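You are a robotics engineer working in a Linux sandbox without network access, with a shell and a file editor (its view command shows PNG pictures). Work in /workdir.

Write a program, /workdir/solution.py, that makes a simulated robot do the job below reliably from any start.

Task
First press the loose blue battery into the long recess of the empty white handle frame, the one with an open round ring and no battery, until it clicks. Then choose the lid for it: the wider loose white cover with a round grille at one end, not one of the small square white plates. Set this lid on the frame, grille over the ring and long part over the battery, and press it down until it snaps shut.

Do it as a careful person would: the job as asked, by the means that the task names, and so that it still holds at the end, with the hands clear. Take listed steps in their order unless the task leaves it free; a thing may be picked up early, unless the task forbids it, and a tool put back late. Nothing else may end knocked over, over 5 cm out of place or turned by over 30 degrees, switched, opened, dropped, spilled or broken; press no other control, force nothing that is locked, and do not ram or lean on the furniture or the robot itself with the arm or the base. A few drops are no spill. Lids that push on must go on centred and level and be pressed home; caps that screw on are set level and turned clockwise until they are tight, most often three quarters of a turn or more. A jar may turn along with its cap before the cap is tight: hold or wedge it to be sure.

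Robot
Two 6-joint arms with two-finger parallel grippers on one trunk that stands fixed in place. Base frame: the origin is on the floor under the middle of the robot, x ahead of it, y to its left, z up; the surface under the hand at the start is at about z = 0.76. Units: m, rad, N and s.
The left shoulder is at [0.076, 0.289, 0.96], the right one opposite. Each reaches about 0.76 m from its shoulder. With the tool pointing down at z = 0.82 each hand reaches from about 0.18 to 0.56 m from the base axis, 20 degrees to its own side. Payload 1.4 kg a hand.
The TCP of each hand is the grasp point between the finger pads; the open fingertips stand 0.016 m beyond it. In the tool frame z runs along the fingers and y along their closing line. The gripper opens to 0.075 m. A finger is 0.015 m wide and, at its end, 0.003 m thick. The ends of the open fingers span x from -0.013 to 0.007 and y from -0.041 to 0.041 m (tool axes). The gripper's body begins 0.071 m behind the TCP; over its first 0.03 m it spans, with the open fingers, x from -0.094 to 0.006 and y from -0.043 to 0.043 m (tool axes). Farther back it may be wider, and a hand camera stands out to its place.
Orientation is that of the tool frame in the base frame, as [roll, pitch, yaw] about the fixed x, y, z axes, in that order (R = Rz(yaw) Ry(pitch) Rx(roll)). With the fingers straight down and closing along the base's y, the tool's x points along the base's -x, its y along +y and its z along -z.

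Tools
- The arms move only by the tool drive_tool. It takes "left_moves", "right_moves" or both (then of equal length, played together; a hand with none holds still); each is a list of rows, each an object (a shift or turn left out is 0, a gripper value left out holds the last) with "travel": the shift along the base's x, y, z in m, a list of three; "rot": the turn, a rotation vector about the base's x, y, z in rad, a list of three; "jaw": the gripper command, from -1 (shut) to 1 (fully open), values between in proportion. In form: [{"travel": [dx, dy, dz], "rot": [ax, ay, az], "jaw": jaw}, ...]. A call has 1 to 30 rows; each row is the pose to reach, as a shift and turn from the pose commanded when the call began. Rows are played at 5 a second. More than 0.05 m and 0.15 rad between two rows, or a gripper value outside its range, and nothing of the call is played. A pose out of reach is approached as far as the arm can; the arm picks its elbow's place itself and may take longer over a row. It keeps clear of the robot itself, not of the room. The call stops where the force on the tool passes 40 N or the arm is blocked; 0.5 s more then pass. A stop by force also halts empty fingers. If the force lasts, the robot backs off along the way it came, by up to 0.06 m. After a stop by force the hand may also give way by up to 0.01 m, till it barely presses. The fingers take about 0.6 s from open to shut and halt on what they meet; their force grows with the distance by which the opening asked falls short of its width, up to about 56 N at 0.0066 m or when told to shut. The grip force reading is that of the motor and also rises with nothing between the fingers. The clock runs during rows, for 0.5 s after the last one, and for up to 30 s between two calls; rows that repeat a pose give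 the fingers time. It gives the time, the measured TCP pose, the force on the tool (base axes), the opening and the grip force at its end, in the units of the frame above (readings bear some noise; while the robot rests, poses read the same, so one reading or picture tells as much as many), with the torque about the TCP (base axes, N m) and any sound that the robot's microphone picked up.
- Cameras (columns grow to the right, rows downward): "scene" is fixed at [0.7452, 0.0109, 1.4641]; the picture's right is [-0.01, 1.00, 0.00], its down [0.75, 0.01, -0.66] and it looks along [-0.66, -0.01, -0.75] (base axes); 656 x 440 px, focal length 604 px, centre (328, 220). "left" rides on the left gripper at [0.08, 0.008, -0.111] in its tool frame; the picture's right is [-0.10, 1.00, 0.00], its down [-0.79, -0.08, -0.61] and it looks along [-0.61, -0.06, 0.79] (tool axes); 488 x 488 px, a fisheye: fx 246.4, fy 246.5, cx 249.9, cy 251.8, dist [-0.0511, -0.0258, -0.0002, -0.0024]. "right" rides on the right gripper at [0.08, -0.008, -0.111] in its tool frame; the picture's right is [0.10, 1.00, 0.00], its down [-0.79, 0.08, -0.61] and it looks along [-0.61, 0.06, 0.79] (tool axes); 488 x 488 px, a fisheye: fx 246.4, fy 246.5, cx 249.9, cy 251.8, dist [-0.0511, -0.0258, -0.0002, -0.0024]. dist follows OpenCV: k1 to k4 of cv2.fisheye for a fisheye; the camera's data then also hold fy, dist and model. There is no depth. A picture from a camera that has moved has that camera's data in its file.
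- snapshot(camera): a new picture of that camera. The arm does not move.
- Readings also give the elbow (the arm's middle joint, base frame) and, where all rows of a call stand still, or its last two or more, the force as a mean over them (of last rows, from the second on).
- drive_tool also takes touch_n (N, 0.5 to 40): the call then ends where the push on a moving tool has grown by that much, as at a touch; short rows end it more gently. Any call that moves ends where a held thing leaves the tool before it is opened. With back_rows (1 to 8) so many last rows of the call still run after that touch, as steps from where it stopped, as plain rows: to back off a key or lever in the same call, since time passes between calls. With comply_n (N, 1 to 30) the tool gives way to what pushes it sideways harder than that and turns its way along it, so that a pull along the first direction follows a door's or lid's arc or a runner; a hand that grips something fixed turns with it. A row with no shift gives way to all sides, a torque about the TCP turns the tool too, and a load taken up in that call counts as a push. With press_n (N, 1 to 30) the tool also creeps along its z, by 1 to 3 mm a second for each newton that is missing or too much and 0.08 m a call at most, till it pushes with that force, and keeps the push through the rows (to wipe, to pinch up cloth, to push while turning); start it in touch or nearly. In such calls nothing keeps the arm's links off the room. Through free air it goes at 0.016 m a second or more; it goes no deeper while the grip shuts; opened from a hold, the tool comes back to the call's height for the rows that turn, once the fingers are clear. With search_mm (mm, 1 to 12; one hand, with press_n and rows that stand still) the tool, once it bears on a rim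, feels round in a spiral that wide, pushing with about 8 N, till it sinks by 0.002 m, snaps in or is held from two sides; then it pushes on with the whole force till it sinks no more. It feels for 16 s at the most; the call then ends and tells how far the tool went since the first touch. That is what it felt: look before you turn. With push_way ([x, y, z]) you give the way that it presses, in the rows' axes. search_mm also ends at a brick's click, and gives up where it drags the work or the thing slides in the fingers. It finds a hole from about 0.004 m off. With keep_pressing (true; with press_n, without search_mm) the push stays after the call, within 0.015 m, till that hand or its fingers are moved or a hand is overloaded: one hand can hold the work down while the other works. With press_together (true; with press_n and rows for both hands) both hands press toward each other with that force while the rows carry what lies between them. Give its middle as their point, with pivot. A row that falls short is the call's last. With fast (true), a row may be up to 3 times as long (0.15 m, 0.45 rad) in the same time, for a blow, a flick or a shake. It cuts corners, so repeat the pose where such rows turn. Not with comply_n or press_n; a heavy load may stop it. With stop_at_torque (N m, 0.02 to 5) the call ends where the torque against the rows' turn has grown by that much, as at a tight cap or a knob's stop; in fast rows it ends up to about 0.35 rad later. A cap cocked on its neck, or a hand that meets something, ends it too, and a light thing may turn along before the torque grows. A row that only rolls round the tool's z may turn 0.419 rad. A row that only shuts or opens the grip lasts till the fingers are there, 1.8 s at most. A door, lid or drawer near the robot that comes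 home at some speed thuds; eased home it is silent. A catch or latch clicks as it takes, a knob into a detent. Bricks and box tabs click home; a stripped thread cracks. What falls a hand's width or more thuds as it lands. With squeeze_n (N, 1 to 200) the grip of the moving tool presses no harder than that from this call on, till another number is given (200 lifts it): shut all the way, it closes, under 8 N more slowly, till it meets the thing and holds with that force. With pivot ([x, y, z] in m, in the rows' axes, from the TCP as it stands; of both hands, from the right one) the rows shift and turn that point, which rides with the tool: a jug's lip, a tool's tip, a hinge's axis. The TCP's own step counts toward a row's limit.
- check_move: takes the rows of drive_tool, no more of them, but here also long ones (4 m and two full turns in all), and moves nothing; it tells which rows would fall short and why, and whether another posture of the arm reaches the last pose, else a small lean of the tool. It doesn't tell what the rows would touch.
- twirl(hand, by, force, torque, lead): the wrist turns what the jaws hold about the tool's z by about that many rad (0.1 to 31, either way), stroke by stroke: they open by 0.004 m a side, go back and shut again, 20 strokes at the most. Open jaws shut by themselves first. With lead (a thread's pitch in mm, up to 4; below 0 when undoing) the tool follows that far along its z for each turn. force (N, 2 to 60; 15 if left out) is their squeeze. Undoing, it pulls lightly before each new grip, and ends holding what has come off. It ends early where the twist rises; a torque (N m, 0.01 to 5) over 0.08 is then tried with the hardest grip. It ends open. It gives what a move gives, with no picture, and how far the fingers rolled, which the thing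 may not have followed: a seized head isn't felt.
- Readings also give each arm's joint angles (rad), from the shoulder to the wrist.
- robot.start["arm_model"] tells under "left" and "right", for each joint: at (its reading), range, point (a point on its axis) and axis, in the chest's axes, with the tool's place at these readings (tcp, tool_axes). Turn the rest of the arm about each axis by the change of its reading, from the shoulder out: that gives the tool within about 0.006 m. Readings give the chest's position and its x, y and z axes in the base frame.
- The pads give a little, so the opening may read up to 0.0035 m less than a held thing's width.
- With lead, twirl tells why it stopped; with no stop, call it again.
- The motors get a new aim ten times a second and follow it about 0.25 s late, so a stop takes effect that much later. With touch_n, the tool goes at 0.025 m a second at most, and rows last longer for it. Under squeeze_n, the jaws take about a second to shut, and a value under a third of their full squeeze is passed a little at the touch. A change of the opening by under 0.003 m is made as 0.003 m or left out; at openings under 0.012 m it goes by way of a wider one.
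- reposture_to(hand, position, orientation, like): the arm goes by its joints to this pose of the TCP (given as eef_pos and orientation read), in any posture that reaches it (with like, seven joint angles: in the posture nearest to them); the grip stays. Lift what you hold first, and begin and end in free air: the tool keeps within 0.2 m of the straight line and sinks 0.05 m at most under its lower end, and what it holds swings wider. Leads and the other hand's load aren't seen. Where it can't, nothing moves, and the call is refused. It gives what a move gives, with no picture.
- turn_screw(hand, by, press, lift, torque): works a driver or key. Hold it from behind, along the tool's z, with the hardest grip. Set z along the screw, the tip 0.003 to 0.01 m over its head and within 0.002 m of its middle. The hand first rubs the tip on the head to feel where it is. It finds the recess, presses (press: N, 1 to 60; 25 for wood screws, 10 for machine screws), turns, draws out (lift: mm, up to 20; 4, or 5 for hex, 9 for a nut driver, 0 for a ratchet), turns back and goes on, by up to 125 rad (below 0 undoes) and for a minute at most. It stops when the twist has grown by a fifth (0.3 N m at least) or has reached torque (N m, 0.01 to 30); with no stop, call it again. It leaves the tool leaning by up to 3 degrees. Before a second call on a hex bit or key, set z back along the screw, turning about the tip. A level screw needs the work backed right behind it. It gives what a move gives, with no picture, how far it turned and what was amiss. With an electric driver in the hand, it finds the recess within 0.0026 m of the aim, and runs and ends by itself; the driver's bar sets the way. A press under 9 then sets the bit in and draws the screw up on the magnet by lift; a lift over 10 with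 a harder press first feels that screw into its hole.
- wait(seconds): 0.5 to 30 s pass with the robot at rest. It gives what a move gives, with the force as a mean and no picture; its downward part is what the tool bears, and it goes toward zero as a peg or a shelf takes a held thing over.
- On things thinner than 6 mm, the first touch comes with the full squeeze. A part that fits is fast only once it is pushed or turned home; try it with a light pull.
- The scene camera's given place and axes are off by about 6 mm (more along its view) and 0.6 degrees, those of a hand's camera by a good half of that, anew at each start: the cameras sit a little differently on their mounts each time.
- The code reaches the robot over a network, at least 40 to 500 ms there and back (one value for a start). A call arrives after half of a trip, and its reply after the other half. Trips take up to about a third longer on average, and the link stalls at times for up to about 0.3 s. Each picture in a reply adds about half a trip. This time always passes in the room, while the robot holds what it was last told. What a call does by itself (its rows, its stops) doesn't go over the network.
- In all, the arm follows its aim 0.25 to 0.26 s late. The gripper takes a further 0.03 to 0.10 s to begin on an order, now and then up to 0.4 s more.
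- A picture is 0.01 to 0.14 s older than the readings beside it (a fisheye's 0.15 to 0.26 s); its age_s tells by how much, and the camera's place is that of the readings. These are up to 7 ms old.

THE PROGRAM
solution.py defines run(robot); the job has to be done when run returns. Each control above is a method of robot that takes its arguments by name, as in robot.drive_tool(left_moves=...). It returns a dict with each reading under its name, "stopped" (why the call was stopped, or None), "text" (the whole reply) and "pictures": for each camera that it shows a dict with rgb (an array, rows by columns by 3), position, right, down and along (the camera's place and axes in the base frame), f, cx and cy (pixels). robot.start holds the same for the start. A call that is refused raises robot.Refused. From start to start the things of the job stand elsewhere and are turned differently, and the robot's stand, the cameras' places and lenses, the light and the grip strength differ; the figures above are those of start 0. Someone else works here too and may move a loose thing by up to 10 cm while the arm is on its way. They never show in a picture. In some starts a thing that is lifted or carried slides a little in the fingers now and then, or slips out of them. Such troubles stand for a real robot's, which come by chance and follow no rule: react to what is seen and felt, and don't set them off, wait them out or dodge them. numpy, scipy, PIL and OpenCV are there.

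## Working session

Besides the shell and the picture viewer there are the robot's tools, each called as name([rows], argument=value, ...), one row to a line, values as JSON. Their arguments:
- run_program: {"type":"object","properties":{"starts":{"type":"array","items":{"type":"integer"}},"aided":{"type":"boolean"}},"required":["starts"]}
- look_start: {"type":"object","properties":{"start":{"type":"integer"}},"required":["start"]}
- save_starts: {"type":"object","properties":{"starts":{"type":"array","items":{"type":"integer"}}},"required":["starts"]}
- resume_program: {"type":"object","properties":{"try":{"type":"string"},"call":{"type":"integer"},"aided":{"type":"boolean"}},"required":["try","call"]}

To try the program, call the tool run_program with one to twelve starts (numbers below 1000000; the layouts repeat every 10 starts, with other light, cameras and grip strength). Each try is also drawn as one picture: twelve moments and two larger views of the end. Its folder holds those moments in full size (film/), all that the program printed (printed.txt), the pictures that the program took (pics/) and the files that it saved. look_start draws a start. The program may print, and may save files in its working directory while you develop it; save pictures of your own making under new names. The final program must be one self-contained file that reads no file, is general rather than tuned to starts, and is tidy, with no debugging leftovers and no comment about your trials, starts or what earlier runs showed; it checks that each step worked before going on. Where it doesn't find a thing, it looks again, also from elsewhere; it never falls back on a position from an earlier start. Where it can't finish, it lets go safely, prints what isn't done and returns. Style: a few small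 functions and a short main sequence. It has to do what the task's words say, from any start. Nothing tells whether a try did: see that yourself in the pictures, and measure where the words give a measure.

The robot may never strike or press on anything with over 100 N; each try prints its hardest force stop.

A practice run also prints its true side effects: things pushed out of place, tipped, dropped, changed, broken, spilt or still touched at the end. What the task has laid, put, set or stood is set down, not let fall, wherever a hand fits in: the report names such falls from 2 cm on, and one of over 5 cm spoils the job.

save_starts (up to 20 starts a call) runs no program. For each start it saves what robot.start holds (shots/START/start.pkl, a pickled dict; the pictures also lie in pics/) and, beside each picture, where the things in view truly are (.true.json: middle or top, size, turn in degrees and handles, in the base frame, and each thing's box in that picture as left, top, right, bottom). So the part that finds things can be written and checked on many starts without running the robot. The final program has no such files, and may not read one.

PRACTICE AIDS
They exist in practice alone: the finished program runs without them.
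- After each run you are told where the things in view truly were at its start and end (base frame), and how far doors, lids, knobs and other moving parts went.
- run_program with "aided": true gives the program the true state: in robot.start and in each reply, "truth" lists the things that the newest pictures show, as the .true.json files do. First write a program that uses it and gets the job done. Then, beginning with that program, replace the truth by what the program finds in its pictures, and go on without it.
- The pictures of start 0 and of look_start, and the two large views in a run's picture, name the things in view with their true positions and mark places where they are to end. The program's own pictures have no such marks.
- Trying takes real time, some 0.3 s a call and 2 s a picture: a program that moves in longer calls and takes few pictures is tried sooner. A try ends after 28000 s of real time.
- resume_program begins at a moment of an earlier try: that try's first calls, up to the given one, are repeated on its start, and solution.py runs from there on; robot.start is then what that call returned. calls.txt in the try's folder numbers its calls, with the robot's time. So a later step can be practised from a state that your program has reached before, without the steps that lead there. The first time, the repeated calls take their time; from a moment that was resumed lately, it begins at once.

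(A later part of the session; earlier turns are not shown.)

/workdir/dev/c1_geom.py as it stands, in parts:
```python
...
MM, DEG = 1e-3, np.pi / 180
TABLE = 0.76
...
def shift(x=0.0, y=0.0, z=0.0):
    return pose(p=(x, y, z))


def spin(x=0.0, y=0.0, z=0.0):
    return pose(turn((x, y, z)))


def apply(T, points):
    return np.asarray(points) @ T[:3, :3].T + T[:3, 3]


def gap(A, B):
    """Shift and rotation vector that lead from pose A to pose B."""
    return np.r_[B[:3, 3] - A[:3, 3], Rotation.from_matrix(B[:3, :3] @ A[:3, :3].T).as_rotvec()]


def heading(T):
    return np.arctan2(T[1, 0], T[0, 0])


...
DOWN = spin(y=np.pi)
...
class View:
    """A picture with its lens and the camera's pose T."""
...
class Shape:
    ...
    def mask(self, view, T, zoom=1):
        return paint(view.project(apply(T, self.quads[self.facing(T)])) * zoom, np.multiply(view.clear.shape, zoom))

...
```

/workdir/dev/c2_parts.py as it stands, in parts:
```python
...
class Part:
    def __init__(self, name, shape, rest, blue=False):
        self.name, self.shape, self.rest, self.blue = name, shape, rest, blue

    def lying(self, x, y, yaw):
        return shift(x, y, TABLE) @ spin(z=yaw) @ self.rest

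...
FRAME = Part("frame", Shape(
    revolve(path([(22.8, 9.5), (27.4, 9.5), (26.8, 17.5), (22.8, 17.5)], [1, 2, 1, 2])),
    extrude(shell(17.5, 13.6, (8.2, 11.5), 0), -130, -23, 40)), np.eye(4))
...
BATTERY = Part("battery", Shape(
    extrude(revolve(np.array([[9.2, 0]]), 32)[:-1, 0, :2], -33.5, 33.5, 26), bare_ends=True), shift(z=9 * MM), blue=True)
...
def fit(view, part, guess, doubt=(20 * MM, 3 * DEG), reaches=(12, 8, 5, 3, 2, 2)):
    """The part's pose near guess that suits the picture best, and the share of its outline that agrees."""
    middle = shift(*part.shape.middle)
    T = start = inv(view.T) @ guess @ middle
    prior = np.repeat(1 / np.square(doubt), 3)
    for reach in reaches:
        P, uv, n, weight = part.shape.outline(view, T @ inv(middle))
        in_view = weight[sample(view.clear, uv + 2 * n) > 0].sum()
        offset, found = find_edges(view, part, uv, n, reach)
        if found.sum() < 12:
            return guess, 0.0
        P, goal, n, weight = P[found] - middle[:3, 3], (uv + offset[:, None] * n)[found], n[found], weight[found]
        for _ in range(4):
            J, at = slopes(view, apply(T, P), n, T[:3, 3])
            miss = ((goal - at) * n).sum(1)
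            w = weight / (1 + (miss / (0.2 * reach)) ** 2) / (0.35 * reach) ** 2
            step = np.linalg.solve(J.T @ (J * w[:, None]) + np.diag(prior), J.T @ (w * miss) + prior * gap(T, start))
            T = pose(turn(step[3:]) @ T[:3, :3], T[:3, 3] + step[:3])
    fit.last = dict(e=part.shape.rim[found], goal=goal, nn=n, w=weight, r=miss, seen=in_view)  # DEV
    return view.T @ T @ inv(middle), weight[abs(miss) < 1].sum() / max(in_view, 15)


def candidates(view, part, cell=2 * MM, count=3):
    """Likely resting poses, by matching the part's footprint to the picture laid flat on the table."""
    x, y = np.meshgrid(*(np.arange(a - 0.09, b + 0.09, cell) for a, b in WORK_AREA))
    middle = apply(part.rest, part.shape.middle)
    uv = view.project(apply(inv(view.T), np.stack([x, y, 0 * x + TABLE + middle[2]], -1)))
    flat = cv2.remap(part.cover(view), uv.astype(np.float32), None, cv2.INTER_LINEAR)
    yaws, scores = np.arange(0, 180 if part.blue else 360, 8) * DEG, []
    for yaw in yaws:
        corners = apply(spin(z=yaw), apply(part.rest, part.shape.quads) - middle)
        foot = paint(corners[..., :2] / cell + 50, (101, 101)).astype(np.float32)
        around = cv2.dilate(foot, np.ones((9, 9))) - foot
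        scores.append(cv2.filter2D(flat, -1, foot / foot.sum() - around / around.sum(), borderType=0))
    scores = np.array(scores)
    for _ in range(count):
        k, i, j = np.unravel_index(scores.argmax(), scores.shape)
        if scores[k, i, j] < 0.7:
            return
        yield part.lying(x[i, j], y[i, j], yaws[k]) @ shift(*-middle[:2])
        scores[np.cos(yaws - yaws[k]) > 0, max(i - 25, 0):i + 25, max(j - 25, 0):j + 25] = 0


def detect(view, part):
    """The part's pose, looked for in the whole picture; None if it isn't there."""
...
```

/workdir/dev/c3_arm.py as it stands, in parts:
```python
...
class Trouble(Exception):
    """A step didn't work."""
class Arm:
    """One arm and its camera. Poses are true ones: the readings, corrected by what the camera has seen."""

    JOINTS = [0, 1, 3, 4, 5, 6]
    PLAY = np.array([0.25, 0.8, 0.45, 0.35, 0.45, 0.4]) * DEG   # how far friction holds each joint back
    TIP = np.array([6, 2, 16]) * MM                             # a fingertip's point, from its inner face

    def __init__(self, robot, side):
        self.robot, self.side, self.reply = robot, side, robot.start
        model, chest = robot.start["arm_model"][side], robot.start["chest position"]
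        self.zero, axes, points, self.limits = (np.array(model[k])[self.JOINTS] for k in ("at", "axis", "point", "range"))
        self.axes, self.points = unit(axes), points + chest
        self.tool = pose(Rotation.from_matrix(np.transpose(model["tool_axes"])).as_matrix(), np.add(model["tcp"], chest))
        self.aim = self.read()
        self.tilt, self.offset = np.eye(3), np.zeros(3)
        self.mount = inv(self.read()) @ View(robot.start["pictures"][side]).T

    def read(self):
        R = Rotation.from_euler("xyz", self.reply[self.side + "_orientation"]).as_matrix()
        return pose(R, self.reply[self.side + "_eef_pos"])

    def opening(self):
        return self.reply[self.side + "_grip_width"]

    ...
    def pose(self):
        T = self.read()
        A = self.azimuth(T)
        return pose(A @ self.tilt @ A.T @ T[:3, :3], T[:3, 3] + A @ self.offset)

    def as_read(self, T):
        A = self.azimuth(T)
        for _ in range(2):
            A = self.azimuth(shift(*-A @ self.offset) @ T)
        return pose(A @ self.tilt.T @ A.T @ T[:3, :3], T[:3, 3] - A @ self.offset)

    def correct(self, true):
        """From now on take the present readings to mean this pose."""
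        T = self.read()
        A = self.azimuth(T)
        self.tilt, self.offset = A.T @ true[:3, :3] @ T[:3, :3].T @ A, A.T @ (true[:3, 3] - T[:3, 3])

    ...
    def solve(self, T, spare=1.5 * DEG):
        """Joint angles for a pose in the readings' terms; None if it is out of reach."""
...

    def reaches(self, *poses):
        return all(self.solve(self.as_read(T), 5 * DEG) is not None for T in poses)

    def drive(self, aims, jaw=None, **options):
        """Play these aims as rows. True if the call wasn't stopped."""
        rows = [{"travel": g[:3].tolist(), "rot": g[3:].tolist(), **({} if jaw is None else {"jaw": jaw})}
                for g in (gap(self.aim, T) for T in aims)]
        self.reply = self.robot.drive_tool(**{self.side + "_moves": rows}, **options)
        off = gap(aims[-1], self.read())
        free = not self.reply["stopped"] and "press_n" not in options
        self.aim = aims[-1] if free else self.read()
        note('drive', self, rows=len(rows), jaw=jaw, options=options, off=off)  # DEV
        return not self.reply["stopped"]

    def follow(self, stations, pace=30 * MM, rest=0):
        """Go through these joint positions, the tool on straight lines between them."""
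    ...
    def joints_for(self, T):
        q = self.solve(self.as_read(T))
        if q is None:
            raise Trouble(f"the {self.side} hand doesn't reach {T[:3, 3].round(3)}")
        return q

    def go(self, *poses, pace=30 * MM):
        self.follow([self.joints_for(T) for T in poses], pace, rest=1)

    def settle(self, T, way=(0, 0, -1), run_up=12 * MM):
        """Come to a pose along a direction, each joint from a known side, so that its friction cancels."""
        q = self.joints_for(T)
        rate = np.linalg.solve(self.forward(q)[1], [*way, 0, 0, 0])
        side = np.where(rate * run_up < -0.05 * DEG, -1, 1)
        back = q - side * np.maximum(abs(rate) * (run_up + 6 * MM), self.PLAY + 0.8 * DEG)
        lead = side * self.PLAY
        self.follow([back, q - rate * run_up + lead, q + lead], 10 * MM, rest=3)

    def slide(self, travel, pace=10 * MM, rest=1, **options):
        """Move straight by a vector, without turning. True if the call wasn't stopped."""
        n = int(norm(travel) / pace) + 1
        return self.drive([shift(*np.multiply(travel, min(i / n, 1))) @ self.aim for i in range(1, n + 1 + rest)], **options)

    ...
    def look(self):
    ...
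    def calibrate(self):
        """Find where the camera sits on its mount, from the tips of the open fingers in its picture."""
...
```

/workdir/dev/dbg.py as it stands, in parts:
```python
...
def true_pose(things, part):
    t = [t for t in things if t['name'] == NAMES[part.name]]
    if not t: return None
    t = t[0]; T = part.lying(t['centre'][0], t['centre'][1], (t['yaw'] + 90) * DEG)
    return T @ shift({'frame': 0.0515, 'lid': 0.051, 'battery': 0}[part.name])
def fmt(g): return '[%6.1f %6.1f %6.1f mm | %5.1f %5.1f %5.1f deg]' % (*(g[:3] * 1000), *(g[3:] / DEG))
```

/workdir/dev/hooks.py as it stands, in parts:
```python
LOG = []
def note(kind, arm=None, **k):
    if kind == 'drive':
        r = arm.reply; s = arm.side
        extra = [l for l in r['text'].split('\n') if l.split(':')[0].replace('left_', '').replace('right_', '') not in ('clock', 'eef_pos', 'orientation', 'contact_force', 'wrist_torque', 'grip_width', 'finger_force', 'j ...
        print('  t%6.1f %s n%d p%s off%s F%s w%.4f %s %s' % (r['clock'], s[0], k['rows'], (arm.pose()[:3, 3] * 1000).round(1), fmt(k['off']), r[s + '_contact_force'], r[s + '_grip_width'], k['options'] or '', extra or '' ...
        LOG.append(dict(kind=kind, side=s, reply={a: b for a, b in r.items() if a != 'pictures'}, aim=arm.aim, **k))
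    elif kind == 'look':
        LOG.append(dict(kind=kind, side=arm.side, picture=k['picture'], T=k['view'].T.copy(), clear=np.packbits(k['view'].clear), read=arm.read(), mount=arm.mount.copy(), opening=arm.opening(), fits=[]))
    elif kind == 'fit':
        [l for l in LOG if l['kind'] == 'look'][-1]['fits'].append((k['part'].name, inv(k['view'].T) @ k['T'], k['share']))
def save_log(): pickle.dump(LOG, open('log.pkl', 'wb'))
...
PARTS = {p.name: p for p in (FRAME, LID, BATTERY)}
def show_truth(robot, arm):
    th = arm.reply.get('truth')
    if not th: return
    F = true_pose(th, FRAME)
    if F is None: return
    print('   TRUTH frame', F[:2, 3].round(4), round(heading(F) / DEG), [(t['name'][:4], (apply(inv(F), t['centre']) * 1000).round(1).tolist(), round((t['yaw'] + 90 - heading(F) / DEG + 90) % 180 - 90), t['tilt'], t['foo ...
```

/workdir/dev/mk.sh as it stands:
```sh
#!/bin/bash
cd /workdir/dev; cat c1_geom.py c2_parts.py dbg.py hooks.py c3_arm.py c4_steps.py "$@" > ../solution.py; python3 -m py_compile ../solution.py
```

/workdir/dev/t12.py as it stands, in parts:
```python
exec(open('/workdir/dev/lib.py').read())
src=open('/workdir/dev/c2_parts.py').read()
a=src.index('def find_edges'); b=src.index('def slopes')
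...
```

```bash
cd /workdir; python3 - <<'E'
s=open('dev/c2_parts.py').read()
s=s.replace("""        self.name, self.shape, self.rest, self.blue = name, shape, rest, blue
""","""        self.name, self.shape, self.rest, self.blue = name, shape, rest, blue
        self.at = None   # its pose when it was last seen
""")
s=s.replace("""            miss = ((goal - at) * n).sum(1)
""","""            if part.blue:   # the battery looks the same however it rolls
                J[:, 3:] -= np.outer(J[:, 3:] @ T[:3, 0], T[:3, 0])
            miss = ((goal - at) * n).sum(1)
""")
s=s.replace('''def candidates(''','''def track(view, part, guess, doubt):
    """The part's pose near where it is expected; None if it isn't there."""
    T, share = fit(view, part, guess, doubt, (8, 5, 3, 2, 2))
    if share < 0.88:
        nearby = [guess @ shift(*d) for d in np.r_[np.zeros((1, 3)), np.eye(3), -np.eye(3)] * 8 * MM]
        T, share = max([(T, share)] + [fit(view, part, near, doubt) for near in nearby], key=lambda result: result[1])
    note('fit', view=view, part=part, T=T, share=share)  # DEV
    return T if share > 0.68 else None


def candidates(''')
open('dev/c2_parts.py','w').write(s)

s=open('dev/c3_arm.py').read()
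a=s.index('    def reaches'); b=s.index('    def drive')
s=s[:a]+'''    def room(self, T):
        """How far the joints stay from their limits at a pose; below 0 if it is out of reach."""
        q = self.solve(self.as_read(T))
        return -1 if q is None else min(np.min(q - self.limits[:, 0]), np.min(self.limits[:, 1] - q), 25 * DEG)

'''+s[b:]
a=s.index('    def settle'); b=s.index('    def slide')
s=s[:a]+'''    def steer(self, T):
        """Move a short way exactly: each joint is aimed past its goal by what its friction holds it back."""
        now, goal = self.solve(self.read(), -3 * DEG), self.joints_for(T)
        lead = self.PLAY * np.clip((goal - now) / (0.15 * DEG), -1, 1)
        self.follow([now + 0.7 * lead, goal + lead], 5 * MM, rest=2)

'''+s[b:]
s=s.replace("PLAY = np.array([0.25, 0.8, 0.45, 0.35, 0.45, 0.4]) * DEG ","PLAY = np.array([0.22, 0.7, 0.3, 0.2, 0.35, 0.35]) * DEG  ")
s=s.replace("        self.tilt, self.offset = np.eye(3), np.zeros(3)\n","        self.tilt, self.offset = np.eye(3), np.zeros(3)\n        self.load = self.held = None   # the part in the hand, and its pose there\n",1)
open('dev/c3_arm.py','w').write(s)

s=open('dev/hooks.py').read()
a=s.index("    if kind == 'drive':"); b=s.index("        LOG.append(dict(kind=kind, side=s, reply")
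s=s[:a]+'''    if kind == 'drive':
        r = arm.reply; s = arm.side
        extra = [l for l in r['text'].split('\\n') if l.split(':')[0].replace('left_', '').replace('right_', '') not in ('clock', 'eef_pos', 'orientation', 'contact_force', 'wrist_torque', 'grip_width', 'finger_force', 'joint angles', 'elbow', 'chest position', 'chest axes', 'mean force') and 'joints allow' not in l]
        print('  t%5.1f %s p%s off%s F%s w%.1f %s %s %s' % (r['clock'], s[0], (arm.pose()[:3, 3] * 1000).round(0), (k['off'][:3] * 1000).round(0), np.round(r[s + '_contact_force']), r[s + '_grip_width'] * 1000, k['options'] or '', extra or '', truth_text(r)))
'''+s[b:]
a=s.index('def show_truth')
s=s[:a]+'''def truth_text(r):
    th = r.get('truth')
    F = true_pose(th, FRAME) if th else None
    if F is None: return ''
    return 'TRUE F%s %d ' % ((F[:2, 3] * 1000).round(), round(heading(F) / DEG)) + ' '.join('%s%s y%d t%d z%d' % (t['name'][0], (apply(inv(F), t['centre']) * 1000).round(1), round((t['yaw'] + 90 - heading(F) / DEG + 90) % 180 - 90), t['tilt'], round(t['foot_top_z'][0] * 1000 - 760)) for t in th if t['name'] in ('battery cell', 'rear shell') and norm(t['centre'] - F[:3, 3]) < 0.115)
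def shares(): return ' '.join('%s%.2f' % (n[0], s) for n, T, s in [l for l in LOG if l['kind'] == 'look'][-1]['fits']) + ' #%d' % (len([l for l in LOG if l['kind'] == 'look']) - 1)
'''
open('dev/hooks.py','w').write(s)
E
cat > dev/c4_steps.py <<'E'


# ---------------------------------------------------------------- finding the parts

def level(part, T):
    """The pose of a part that lies on the table where T has it."""
    flat = part.lying(0, 0, heading(T))
    return shift(*(apply(T, part.shape.middle) - apply(flat, part.shape.middle))[:2]) @ flat


def anchor(arm, view, part, seen):
    """Note where a part on the table lies, and correct the arm's readings so that it lies flat there."""
    flat = level(part, seen)
    print('     see', part.name, shares(), 'fix', fmt(gap(flat, seen)), '' if part.at is None else 'moved %s %.1f' % ((gap(part.at, flat)[:2] * 1000).round(1), gap(part.at, flat)[5] / DEG))  # DEV
    part.at, view.T = flat, flat @ inv(seen) @ view.T
    arm.correct(view.T @ inv(arm.mount))


def sight(arm, part, view=None):
    """Look for a part on the table with a hand's camera. True if it is seen."""
    view = view or arm.look()
    doubt = (15 * MM, (0.5 if part.blue else 2) * DEG)
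    seen = None if part.at is None else track(view, part, part.at, doubt)
    if seen is None:
        seen = detect(view, part)
        if seen is None:
            return False
        seen = fit(view, part, level(part, seen), doubt)[0] if part.blue else seen
    anchor(arm, view, part, seen)
    return True


def park(arm):
    side = np.sign(arm.points[0, 1])
    up = shift(z=max(TABLE + 0.11 - arm.pose()[2, 3], 0)) @ arm.pose()
    arm.go(*[up] * int(arm.room(up) > 0), shift(0.27, side * 0.36, TABLE + 0.19) @ DOWN)


def search(arms, part):
    """Find a part anywhere: with the fixed camera, else with each hand's from several places."""
    for arm in arms:
        park(arm)
    seen = detect(View(arms[0].robot.snapshot(camera="scene")["pictures"]["scene"]), part)
    if seen is not None:
        part.at = level(part, seen)
        return
    for arm in arms:
        for x, y in (0.3, 0.2), (0.4, 0.2), (0.38, 0.05), (0.25, 0.03):
            arm.go(shift(x, y * np.sign(arm.points[0, 1]), TABLE + 0.12) @ spin(y=-10 * DEG) @ DOWN)
            if sight(arm, part):
                return park(arm)
        park(arm)
    raise Trouble(f"the {part.name} wasn't found")


def watch(arm):
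    """See how the load sits in the hand and where the frame lies. Returns the load's pose on the frame."""
    view, part = arm.look(), arm.load
    T = track(view, part, arm.pose() @ arm.held, (8 * MM, 6 * DEG))
    if T is None:
        raise Trouble(f"the {part.name} isn't seen in the hand")
    arm.held = inv(arm.pose()) @ T
    view.clear[cv2.dilate(part.shape.mask(view, inv(view.T) @ T), np.ones((5, 5))) > 0] = 0
    if not sight(arm, FRAME, view):
        raise Trouble("the frame isn't seen")
    print('     rel', fmt(gap(np.eye(4), inv(FRAME.at) @ arm.pose() @ arm.held)), 'hand', fmt(gap(DOWN, inv(arm.held))))  # DEV
    return inv(FRAME.at) @ arm.pose() @ arm.held


# ---------------------------------------------------------------- picking up

def holds(part):
    """Poses of the hand on a part, each with a cost."""
    for lean in 0, 8, 16, -8:
        for yaw, cost in ((180, 0), (0, 3)) if part.blue else ((90, 0), (-90, 0)):
            grip = shift(z=0 if part.blue else 20 * MM) @ spin(z=yaw * DEG) @ spin(y=-lean * DEG)
            best = 8 * np.cos(yaw * DEG - np.pi) if part.blue else 0
            yield grip @ shift(z=(11.5 if part.blue else 15) * MM) @ DOWN, (cost + 0.4 * abs(lean - best)) * DEG


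def plan(arms, part, start, goal):
    """The arm and hold with most room in the joints for taking a part from start to goal; None if none reaches."""
    options = [(min(arm.room(shift(z=up) @ P @ hold) for P in (T, goal) for up in (0, 0.05)), cost, arm, T, hold)
               for arm in arms for T in (start, start @ spin(z=np.pi))[:1 + part.blue] for hold, cost in holds(part)]
    room, _, *choice = max(options, key=lambda option: option[0] - option[1])
    print('   plan', choice[0].side, 'room %.0f' % (room / DEG), fmt(gap(DOWN, choice[2])))  # DEV
    return choice if room > 6 * DEG else None


def pick(arms, part, goal, wide, width):
    """Take a part from the table, in a hold that suits its goal. Returns the arm that holds it."""
    for _ in range(4):
        choice = plan(arms, part, part.at, goal)
        if choice is None:
            raise Trouble(f"no hand can take the {part.name} to the frame")
        arm, part.at, hold = choice
        for other in arms:
            if other is not arm:
                park(other)
        arm.grip(wide)
        for height, bound in (0.065, 0.03), (0.025, 0.008), (0.0, 0.004):
            expected = part.at
            (arm.go if height > 0.05 else arm.steer)(shift(z=height) @ part.at @ hold)
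            if not sight(arm, part):
                search(arms, part)
                break
            if norm(gap(expected, part.at) * [1, 1, 0, 0, 0, 0.1]) > bound:
                arm.slide([0, 0, 0.065 - height])
                break
        else:
            arm.grip(0)
            if abs(arm.opening() - width) > 3 * MM:
                raise Trouble(f"the fingers didn't close on the {part.name}")
            arm.load, arm.held = part, inv(arm.pose()) @ part.at
            return arm
    raise Trouble(f"the hand didn't get to the {part.name}")


def bring(arm, place, pace=None):
    """Steer the load to a pose on the frame, and see where it has got to."""
    (arm.go if pace else arm.steer)(FRAME.at @ place @ inv(arm.held))
    return watch(arm)


# ---------------------------------------------------------------- the battery

def cell(x, z, dip=8):
    """A pose of the battery on the frame, in mm, with its end toward the frame's tail dipped."""
    return shift(x * MM, 0, z * MM) @ spin(y=-dip * DEG)


def lay_battery(arms):
    """Lower the battery into the recess tail end first, draw it against the wall there and let go."""
    arm = pick(arms, BATTERY, FRAME.at @ cell(-87, 20), 0.04, 0.017)
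    arm.steer(shift(z=0.03) @ arm.pose())
    bring(arm, cell(-82, 45), True)
    for place in cell(-82, 33), cell(-82, 29), cell(-83, 23), cell(-91, 22), cell(-90, 21, 5):
        bring(arm, place)
    arm.grip(0.028)
    arm.load = None
    arm.steer(shift(z=0.025) @ arm.pose())
    return arm
E
cat > dev/e9.py <<'E'


def run(robot):
    try: main(robot)
    finally: save_log()

def main(robot):
    arms = [Arm(robot, 'left'), Arm(robot, 'right')]
    print([a.calibrate() for a in arms])
    sv = View(robot.start['pictures']['scene'])
    for p in FRAME, BATTERY: p.at = level(p, detect(sv, p))
    sight(arms[0], FRAME)
    for i in range(4):
        try: arm = lay_battery(arms); break
        except Trouble as e:
            print('TROUBLE', e); a = arms[0]; a.load = None; a.grip(0.04); a.slide([0, 0, 0.03]); sight(a, BATTERY)
    def state():
        v = arm.look(); sight(arm, FRAME, v); T = track(v, BATTERY, FRAME.at @ cell(-87, 14, 2), (6 * MM, 6 * DEG))
        print('     cell', shares(), None if T is None else fmt(gap(np.eye(4), inv(FRAME.at) @ T)))
    state()
    arm.grip(0)
    hand = pose((inv(FRAME.at) @ arm.pose())[:3, :3])
    top = lambda h: FRAME.at @ cell(-87, h, 0) @ hand @ shift(-0.003, 0, -0.016)
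    for h in 36, 30: arm.steer(top(h)); state()
    arm.steer(top(20)); state()
    for i in range(7):
        arm.slide([0, 0, -0.008], pace=4 * MM, rest=3); arm.look()
    arm.slide([0, 0, 0.09]); arm.grip(0.06); state()
E
dev/mk.sh e9.py
```

```text
(no output)
```

run_program(starts=[14], aided=true)

```text
start 14: the program ran to its end; ended at 79 s after 52 calls; force stops 0; side effects: none; picture: runs/013_start14/film.png
truly, at the start (base frame, m): handle frame middle [0.255, 0.049, 0.771], turned 83.0 degrees; battery cell middle [0.335, 0.17, 0.769], turned 90.0 degrees; rear shell middle [0.387, -0.2, 0.779], turned 90.0 degrees; screw tray middle [0.619, 0.028, 0.773], turned 94.0 degrees; screw tray middle [0.638, 0.115, 0.773], turned 96.0 degrees; vane wheel middle [0.438, 0.47, 0.783], turned to 0.0 degrees (shut 0.0, open 360.0); motor lead middle [0.555, -0.392, 0.775]
truly, at the end (base frame, m): handle frame middle [0.259, 0.05, 0.771], turned 84.0 degrees; battery cell middle [0.294, 0.046, 0.771], turned 84.0 degrees; rear shell middle [0.387, -0.2, 0.779], turned 90.0 degrees; screw tray middle [0.619, 0.028, 0.773], turned 94.0 degrees; motor lead middle [0.555, -0.392, 0.775]; screw tray middle [0.638, 0.115, 0.773], turned 96.0 degrees; fan rotor middle [0.588, -0.422, 0.793], turned to 0.0 degrees (shut 0.0, open 360.0); motor housing middle [0.588, -0.422, 0.773], turned -135.0 degrees; driver bit middle [0.623, 0.315, 0.778], turned to 0.0 degrees (shut 0.0, open 360.0); vane wheel middle [0.438, 0.47, 0.783], turned to 0.0 degrees (shut 0.0, open 360.0)
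truly, parts that move: vane wheel turns from 0 (shut) to 360 (open) degrees: 0 at the start, 0 to 0 on the way, 0 at the end; fan rotor turns from 0 (shut) to 360 (open) degrees: 0 at the start, 0 to 0 on the way, 0 at the end; fan button slides from 0 (shut) to 1 (open) mm: -0 at the start, -0 to -0 on the way, -0 at the end; driver bit turns from 0 (shut) to 360 (open) degrees: 0 at the start, 0 to 0 on the way, 0 at the end
73 b[-86.7  -0.3  19. ] y-1 t7 z6
     see frame f0.96 #12 fix [  -0.0    0.0    1.8 mm |   0.2   0.3  -0.0 deg] moved [0.7 2.3] -0.3
     cell f0.96 b1.00 #12 [ -88.1   -0.1   16.6 mm |   0.0  -6.9  -0.9 deg]
  t 46.8 l p[297.  37. 817.] off[-2.  3. -5.] F[-0.  0. -1.] w0.0   TRUE F[208.  56.] 173 b[-86.7  -0.3  19. ] y-1 t7 z6
  t 49.1 l p[297.  40. 811.] off[ 0. -2.  4.] F[-1. -0.  1.] w0.0   TRUE F[208.  56.] 173 b[-86.7  -0.3  19. ] y-1 t7 z6
     see frame f0.93 #13 fix [  -0.1   -0.0   -0.7 mm |  -0.3   0.4   0.0 deg] moved [0.8 0.9] 0.2
     cell f0.93 b0.95 #13 [ -88.7   -0.0   17.7 mm |   0.0  -3.8  -0.8 deg]
  t 51.5 l p[297.  40. 807.] off[ 1. -3.  6.] F[-0. -0.  3.] w0.0   TRUE F[208.  56.] 173 b[-86.7  -0.3  19. ] y-1 t7 z6
     see frame f0.90 #14 fix [  -0.0   -0.0   -0.6 mm |  -0.3   0.1   0.0 deg] moved [-0.1 -0.3] -0.1
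     cell f0.90 b0.95 #14 [ -88.9   -0.0   18.8 mm |   0.0  -4.0  -1.0 deg]
  t 54.1 l p[297.  40. 802.] off[ 1. -3. 11.] F[ 0. -0.  5.] w0.0   TRUE F[208.  56.] 173 b[-86.7  -0.3  14. ] y0 t1 z5
     see frame f0.90 #15 fix [   0.0    0.0   -0.2 mm |   0.1  -0.0   0.0 deg] moved [0.3 0.1] -0.2
     cell f0.90 b0.93 #15 [ -87.3    0.3   13.5 mm |   0.0  -1.4  -0.7 deg]
  t 56.8 l p[297.  40. 798.] off[ 1. -3. 15.] F[-1.  1.  9.] w0.0  ['heard: snap'] TRUE F[208.  56.] 173 b[-86.7  -0.3  11. ] y0 t0 z2
  t 59.3 l p[297.  39. 798.] off[ 1. -4. 23.] F[-1.  1. 12.] w0.0   TRUE F[208.  56.] 173 b[-86.7  -0.3  11. ] y0 t1 z2
  t 61.9 l p[297.  39. 797.] off[ 0. -4. 30.] F[-2.  3. 17.] w0.0   TRUE F[208.  56.] 173 b[-86.7  -0.3  11. ] y0 t2 z2
  t 64.5 l p[296.  38. 796.] off[-0. -5. 37.] F[-2.  3. 21.] w0.0   TRUE F[208.  56.] 173 b[-86.7  -0.3  11. ] y0 t3 z1
  t 67.0 l p[296.  38. 796.] off[-0. -5. 45.] F[-2.  3. 25.] w0.0   TRUE F[208.  56.] 173 b[-86.8   0.7  11. ] y0 t4 z1
  t 69.7 l p[296.  38. 795.] off[-0. -5. 52.] F[-4.  6. 30.] w0.0   TRUE F[208.  56.] 173 b[-86.8   0.7  11. ] y0 t6 z1
  t 72.2 l p[295.  38. 792.] off[-2. -5. 57.] F[-2.  5. 32.] w0.0   TRUE F[208.  56.] 173 b[-86.8   0.7  11. ] y0 t12 z0
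  t 75.9 l p[293.  44. 820.] off[-3.  1. -5.] F[-0.  0. -2.] w0.0   TRUE F[208.  55.] 174 b[-86.7   0.3  11. ] y0 t25 z-1
  t 77.9 l p[294.  45. 821.] off[-3.  2. -5.] F[ 1.  1. -1.] w59.8   TRUE F[208.  55.] 174 b[-86.7   0.3  11. ] y0 t25 z-1
     see frame f0.94 #23 fix [   0.1   -0.0    0.9 mm |  -0.1  -0.7  -0.0 deg] moved [-0.8  0.5] 0.5
     cell f0.94 b0.97 #23 [ -87.1    0.7    9.3 mm |   0.0  -2.0  -0.3 deg]
```

```bash
cd /workdir; cut -c1-200 runs/013_start14/printed.txt | head -48
```

```text
[True, True]
     see frame f0.98 #2 fix [   0.1    0.1   -2.1 mm |   0.8  -0.6   0.0 deg] moved [-2.7 -7.9] 1.0
   plan left room 25 [   1.6   -0.0   11.4 mm |  12.6  -0.0 179.6 deg]
  t  6.7 r p[ 271. -358.  950.] off[1. 2. 1.] F[ 3. -0.  1.] w74.9   TRUE F[204.  55.] 173 
  t  8.5 l p[312. 129. 965.] off[0. 0. 0.] F[0. 0. 0.] w40.0   TRUE F[204.  55.] 173 
  t 11.0 l p[325. 173. 849.] off[ 2. -3.  3.] F[-0.  0.  2.] w40.0   TRUE F[204.  55.] 173 
     see battery b0.99 #3 fix [   0.0    0.0   -5.4 mm |  -0.0   0.1  -0.0 deg] moved [16.5 -6.9] 0.6
  t 15.3 l p[337. 171. 803.] off[-1. -1.  2.] F[-2.  0.  1.] w40.0   TRUE F[204.  55.] 173 
     see battery b0.98 #4 fix [   0.0    0.0    0.7 mm |  -0.0   0.0  -0.0 deg] moved [-1.3 -0.1] 0.5
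  t 18.2 l p[337. 169. 781.] off[ 3. -0.  5.] F[1. 1. 4.] w40.0   TRUE F[204.  55.] 173 
     see battery b0.98 #5 fix [   0.0    0.0    0.5 mm |  -0.0   0.1  -0.0 deg] moved [-0.9 -1.6] 0.1
  t 20.9 l p[338. 168. 781.] off[ 4. -1.  5.] F[ 0. -1.  4.] w16.9   TRUE F[204.  55.] 173 
  t 24.2 l p[338. 168. 810.] off[-3.  1. -6.] F[ 1.  0. -3.] w16.9   TRUE F[204.  55.] 173 
  t 26.3 l p[291.  46. 816.] off[ 1.  3. -1.] F[-3.  3.  0.] w16.9   TRUE F[204.  55.] 173 b[-85.   -6.1  43. ] y0 t8 z30
     see frame b1.02 f0.93 #6 fix [   0.0   -0.1    4.6 mm |  -0.7  -0.1  -0.0 deg] moved [-3.9 -3.1] 0.0
     rel [ -86.7   -6.1   38.9 mm |  -0.7  -7.5   0.2 deg] hand [   1.5   -0.4   12.2 mm |  12.2  -0.6 179.4 deg]
  t 29.1 l p[285.  42. 802.] off[3. 2. 2.] F[-1.  1.  1.] w16.9   TRUE F[204.  55.] 173 b[-79.3  -3.4  34. ] y0 t8 z20
     see frame b1.00 f0.93 #7 fix [  -0.2   -0.1   -0.0 mm |  -0.6   1.1   0.0 deg] moved [-0.4 -0.4] -0.3
     rel [ -79.6   -2.6   32.4 mm |  -1.0  -7.7   0.3 deg] hand [   0.7   -0.3   11.2 mm |  12.9  -0.6 179.5 deg]
  t 31.5 l p[286.  41. 798.] off[-2.  2.  1.] F[-4.  1. -0.] w16.9   TRUE F[204.  55.] 173 b[-78.7  -0.3  28. ] y-1 t9 z14
     see frame b1.02 f0.90 #8 fix [   0.0   -0.0   -0.2 mm |  -0.2  -0.2  -0.0 deg] moved [1.5 0.7] 0.2
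     rel [ -79.2   -0.4   27.1 mm |  -0.6  -8.9  -0.0 deg] hand [   0.3   -0.2   10.7 mm |  13.1  -0.6 179.1 deg]
  t 34.2 l p[289.  39. 793.] off[ 0. -5.  5.] F[-1. -0.  2.] w16.9   TRUE F[204.  55.] 173 b[-81.8   0.3  24. ] y0 t8 z11
     see frame b1.03 f0.86 #9 fix [  -0.1   -0.0   -0.8 mm |  -0.2   0.6   0.0 deg] moved [-0.1 -0.1] -0.1
     rel [ -82.1    0.7   24.4 mm |  -0.3  -7.4   0.3 deg] hand [   0.1   -0.2   10.7 mm |  13.0  -0.6 179.0 deg]
  t 36.8 l p[295.  40. 791.] off[-2. -0.  1.] F[-2.  2.  0.] w16.9   TRUE F[206.  55.] 173 b[-86.7  -0.3  20. ] y-1 t9 z6
     see frame b1.05 f0.91 #10 fix [   0.0   -0.0   -0.2 mm |  -0.2  -0.0  -0.0 deg] moved [1.1 0.2] -0.1
     rel [ -87.7   -0.7   20.1 mm |  -0.6  -8.4   0.2 deg] hand [   0.2   -0.1   10.7 mm |  13.1  -0.6 178.9 deg]
  t 39.0 l p[296.  38. 792.] off[-2.  0. -3.] F[ 3. -2. -1.] w16.9   TRUE F[207.  54.] 174 b[-86.6  -0.7  20. ] y-1 t6 z8
     see frame b1.03 f0.88 #11 fix [   0.2   -0.0   -0.2 mm |  -0.2  -1.1  -0.0 deg] moved [ 1.4 -2.2] 0.5
     rel [ -87.2   -0.5   20.1 mm |  -0.3  -6.7  -0.4 deg] hand [  -0.0   -0.2   10.5 mm |  13.3  -0.6 179.0 deg]
  t 41.7 l p[297.  36. 793.] off[-1. -1.  0.] F[ 2. -2. -0.] w28.1   TRUE F[208.  56.] 173 b[-86.7  -0.3  19. ] y-1 t7 z6
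  t 44.4 l p[297.  37. 817.] off[-2.  3. -6.] F[ 1. -1. -2.] w28.1   TRUE F[208.  56.] 173 b[-86.7  -0.3  19. ] y-1 t7 z6
     see frame f0.96 #12 fix [  -0.0    0.0    1.8 mm |   0.2   0.3  -0.0 deg] moved [0.7 2.3] -0.3
     cell f0.96 b1.00 #12 [ -88.1   -0.1   16.6 mm |   0.0  -6.9  -0.9 deg]
  t 46.8 l p[297.  37. 817.] off[-2.  3. -5.] F[-0.  0. -1.] w0.0   TRUE F[208.  56.] 173 b[-86.7  -0.3  19. ] y-1 t7 z6
  t 49.1 l p[297.  40. 811.] off[ 0. -2.  4.] F[-1. -0.  1.] w0.0   TRUE F[208.  56.] 173 b[-86.7  -0.3  19. ] y-1 t7 z6
     see frame f0.93 #13 fix [  -0.1   -0.0   -0.7 mm |  -0.3   0.4   0.0 deg] moved [0.8 0.9] 0.2
     cell f0.93 b0.95 #13 [ -88.7   -0.0   17.7 mm |   0.0  -3.8  -0.8 deg]
  t 51.5 l p[297.  40. 807.] off[ 1. -3.  6.] F[-0. -0.  3.] w0.0   TRUE F[208.  56.] 173 b[-86.7  -0.3  19. ] y-1 t7 z6
     see frame f0.90 #14 fix [  -0.0   -0.0   -0.6 mm |  -0.3   0.1   0.0 deg] moved [-0.1 -0.3] -0.1
     cell f0.90 b0.95 #14 [ -88.9   -0.0   18.8 mm |   0.0  -4.0  -1.0 deg]
  t 54.1 l p[297.  40. 802.] off[ 1. -3. 11.] F[ 0. -0.  5.] w0.0   TRUE F[208.  56.] 173 b[-86.7  -0.3  14. ] y0 t1 z5
     see frame f0.90 #15 fix [   0.0    0.0   -0.2 mm |   0.1  -0.0   0.0 deg] moved [0.3 0.1] -0.2
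     cell f0.90 b0.93 #15 [ -87.3    0.3   13.5 mm |   0.0  -1.4  -0.7 deg]
  t 56.8 l p[297.  40. 798.] off[ 1. -3. 15.] F[-1.  1.  9.] w0.0  ['heard: snap'] TRUE F[208.  56.] 173 b[-86.7  -0.3  11. ] y0 t0 z2
  t 59.3 l p[297.  39. 798.] off[ 1. -4. 23.] F[-1.  1. 12.] w0.0   TRUE F[208.  56.] 173 b[-86.7  -0.3  11. ] y0 t1 z2
  t 61.9 l p[297.  39. 797.] off[ 0. -4. 30.] F[-2.  3. 17.] w0.0   TRUE F[208.  56.] 173 b[-86.7  -0.3  11. ] y0 t2 z2
```

```bash
cd /workdir; ls; ls dev; cat dev/mk.sh; cat dev/c1_geom.py
```

```text
__pycache__
dev
pics
runs
shots
solution.py
start0
a.npy
base.py
c1_geom.py
c2_parts.py
c3_arm.py
c4_steps.py
dbg.py
e1.py
e2.py
e3.py
e4.py
e5.py
e6.py
e7.py
e8.py
e9.py
frame_fit.pkl
hooks.py
kin.py
lib.py
lid_fit.pkl
mk.sh
models.py
plot.py
show.py
t1.py
t10.py
t11.py
t12.py
t13.py
t2.py
t3.py
t4.py
t5.py
t6.py
t7.py
t8.py
t9.py
vis.py
#!/bin/bash
cd /workdir/dev; cat c1_geom.py c2_parts.py dbg.py hooks.py c3_arm.py c4_steps.py "$@" > ../solution.py; python3 -m py_compile ../solution.py
import cv2
import numpy as np
from numpy.linalg import inv, norm
from scipy.ndimage import map_coordinates
from scipy.spatial.transform import Rotation

MM, DEG = 1e-3, np.pi / 180
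TABLE = 0.76
WORK_AREA = (0.12, 0.62), (-0.44, 0.44)


# ---------------------------------------------------------------- poses (4 x 4 matrices)

def pose(R=np.eye(3), p=(0, 0, 0)):
    T = np.eye(4)
    T[:3, :3], T[:3, 3] = R, p
    return T


def turn(w):
    return cv2.Rodrigues(np.array(w, float))[0]


def shift(x=0.0, y=0.0, z=0.0):
    return pose(p=(x, y, z))


def spin(x=0.0, y=0.0, z=0.0):
    return pose(turn((x, y, z)))


def apply(T, points):
    return np.asarray(points) @ T[:3, :3].T + T[:3, 3]


def gap(A, B):
    """Shift and rotation vector that lead from pose A to pose B."""
    return np.r_[B[:3, 3] - A[:3, 3], Rotation.from_matrix(B[:3, :3] @ A[:3, :3].T).as_rotvec()]


def heading(T):
    return np.arctan2(T[1, 0], T[0, 0])


def unit(v):
    return v / (norm(v, axis=-1, keepdims=True) + 1e-12)


DOWN = spin(y=np.pi)


# ---------------------------------------------------------------- pictures

def sample(image, uv):
    return map_coordinates(image, [uv[..., 1], uv[..., 0]], order=1)


def greenness(rgb):
    return rgb @ np.float32([-0.5, 1, -0.5])


def blueness(rgb):
    return rgb @ np.float32([-0.62, -0.62, 0.88]) - 8


class View:
    """A picture with its lens and the camera's pose T."""

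    def __init__(self, pic):
        self.rgb = pic["rgb"].astype(np.float32)
        axes = np.array([pic["right"], pic["down"], pic["along"]]).T
        self.T = pose(Rotation.from_matrix(axes).as_matrix(), pic["position"])
        self.f, self.c = np.array([pic["f"], pic.get("fy", pic["f"])]), np.array([pic["cx"], pic["cy"]])
        self.lens = [*pic["dist"][::-1], 1] if pic.get("model") == "fisheye" else None
        self.clear = np.ones(self.rgb.shape[:2], np.uint8)
        if self.lens:
            v, u = np.indices(self.clear.shape)
            self.clear[np.hypot(u - self.c[0], v - self.c[1]) > 0.975 * self.f[0]] = 0

    def project(self, P):
        r = np.hypot(P[..., 0], P[..., 1]) + 1e-12
        if self.lens:
            angle = np.minimum(np.arctan2(r, P[..., 2]), 1.35)
            d = angle * np.polyval(self.lens, angle ** 2)
        else:
            d = r / np.maximum(P[..., 2], 0.01)
        return P[..., :2] * (d / r)[..., None] * self.f + self.c

    def rays(self, uv):
        m = (uv - self.c) / self.f
        angle = d = norm(m, axis=-1, keepdims=True) + 1e-12
        for _ in range(10):
            angle = d / np.polyval(self.lens, angle ** 2) if self.lens else np.arctan(d)
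        return np.concatenate([m * np.sin(angle) / d, np.cos(angle)], -1)


# ---------------------------------------------------------------- shapes of the parts (built in mm)

def path(corners, steps):
    """A closed outline through the corners, each side cut into so many steps."""
    corners = np.array(corners, float)
    return np.concatenate([np.linspace(a, b, n, endpoint=False)
                           for a, b, n in zip(corners, np.roll(corners, -1, 0), steps)])


def revolve(profile, n=60):
    (r, z), a = profile.T, np.linspace(0, 2 * np.pi, n + 1)[:, None]
    return np.stack([r * np.cos(a), r * np.sin(a), z + 0 * a], -1)


def extrude(profile, x0, x1, n):
    rings = [np.c_[np.full(len(profile), x), profile] for x in np.linspace(x0, x1, n + 1)]
    return np.array([0 * rings[0] + rings[0].mean(0), *rings, 0 * rings[0] + rings[-1].mean(0)])


class Shape:
    """A surface of quads, made of swept grids, that knows its outline in a view."""

    def __init__(self, *grids, bare_ends=False):
        quads, ends, pairs = [], [], []
        for g in grids:
            g, h = g * MM, np.roll(g, -1, 1) * MM
            q = np.stack([g[:-1], g[1:], h[1:], h[:-1]], 2)
            face = sum(map(len, quads)) + np.arange(q[..., 0, 0].size).reshape(q.shape[:2])
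            q = q.reshape(-1, 4, 3)
            outward = (np.cross(q[:, 2] - q[:, 0], q[:, 3] - q[:, 1]) * q.mean(1)).sum() > 0
            quads.append(q if outward else q[:, ::-1])
            for a, b, i, j in (g[:-1], g[1:], face, np.roll(face, 1, 1)), (g[1:-1], h[1:-1], face[:-1], face[1:]):
                ends.append(np.stack([a, b], 2).reshape(-1, 2, 3))
                pairs.append(np.c_[i.ravel(), j.ravel()])
        self.quads, self.ends, self.pairs = map(np.concatenate, (quads, ends, pairs))
        q = self.quads
        self.normals = unit(np.cross(q[:, 2] - q[:, 0], q[:, 3] - q[:, 1]))
        self.shown = ~(bare_ends & (abs(self.normals[:, 0]) > 0.9))
        self.middle = (q.min((0, 1)) + q.max((0, 1))) / 2

    def facing(self, T):
        return self.shown & (((inv(T)[:3, 3] - self.quads.mean(1)) * self.normals).sum(1) > 0)

    def mask(self, view, T, zoom=1):
        return paint(view.project(apply(T, self.quads[self.facing(T)])) * zoom, np.multiply(view.clear.shape, zoom))

    def outline(self, view, T):
        """Points of the outline: on the shape, in the picture, their outward normals and weights."""
        sides = self.facing(T)[self.pairs]
        rim = np.flatnonzero(sides[:, 0] != sides[:, 1])
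        P = self.ends[rim].mean(1)
        uv = view.project(apply(T, P))
        along = np.diff(view.project(apply(T, self.ends[rim])), axis=1)[:, 0]
        n = unit(along[:, ::-1] * [1, -1])
        out = view.project(apply(T, P + MM * self.normals[self.pairs[rim]].sum(1))) - uv
        n *= np.sign((n * out).sum(1))[:, None]
        inside = self.mask(view, T, 2)
        free = sample(inside, 2 * (uv + 1.2 * n)) + sample(inside, 2 * (uv + 3.5 * n)) == 0
        self.rim = rim[free]  # DEV
        return P[free], uv[free], n[free], np.minimum(norm(along[free], axis=1) / 5, 1)


def paint(polygons, size):
    mask = np.zeros(size, np.uint8)
    for corners in np.round(polygons * 16).astype(np.int32):
        cv2.fillConvexPoly(mask, corners, 1, shift=4)
    return mask
```

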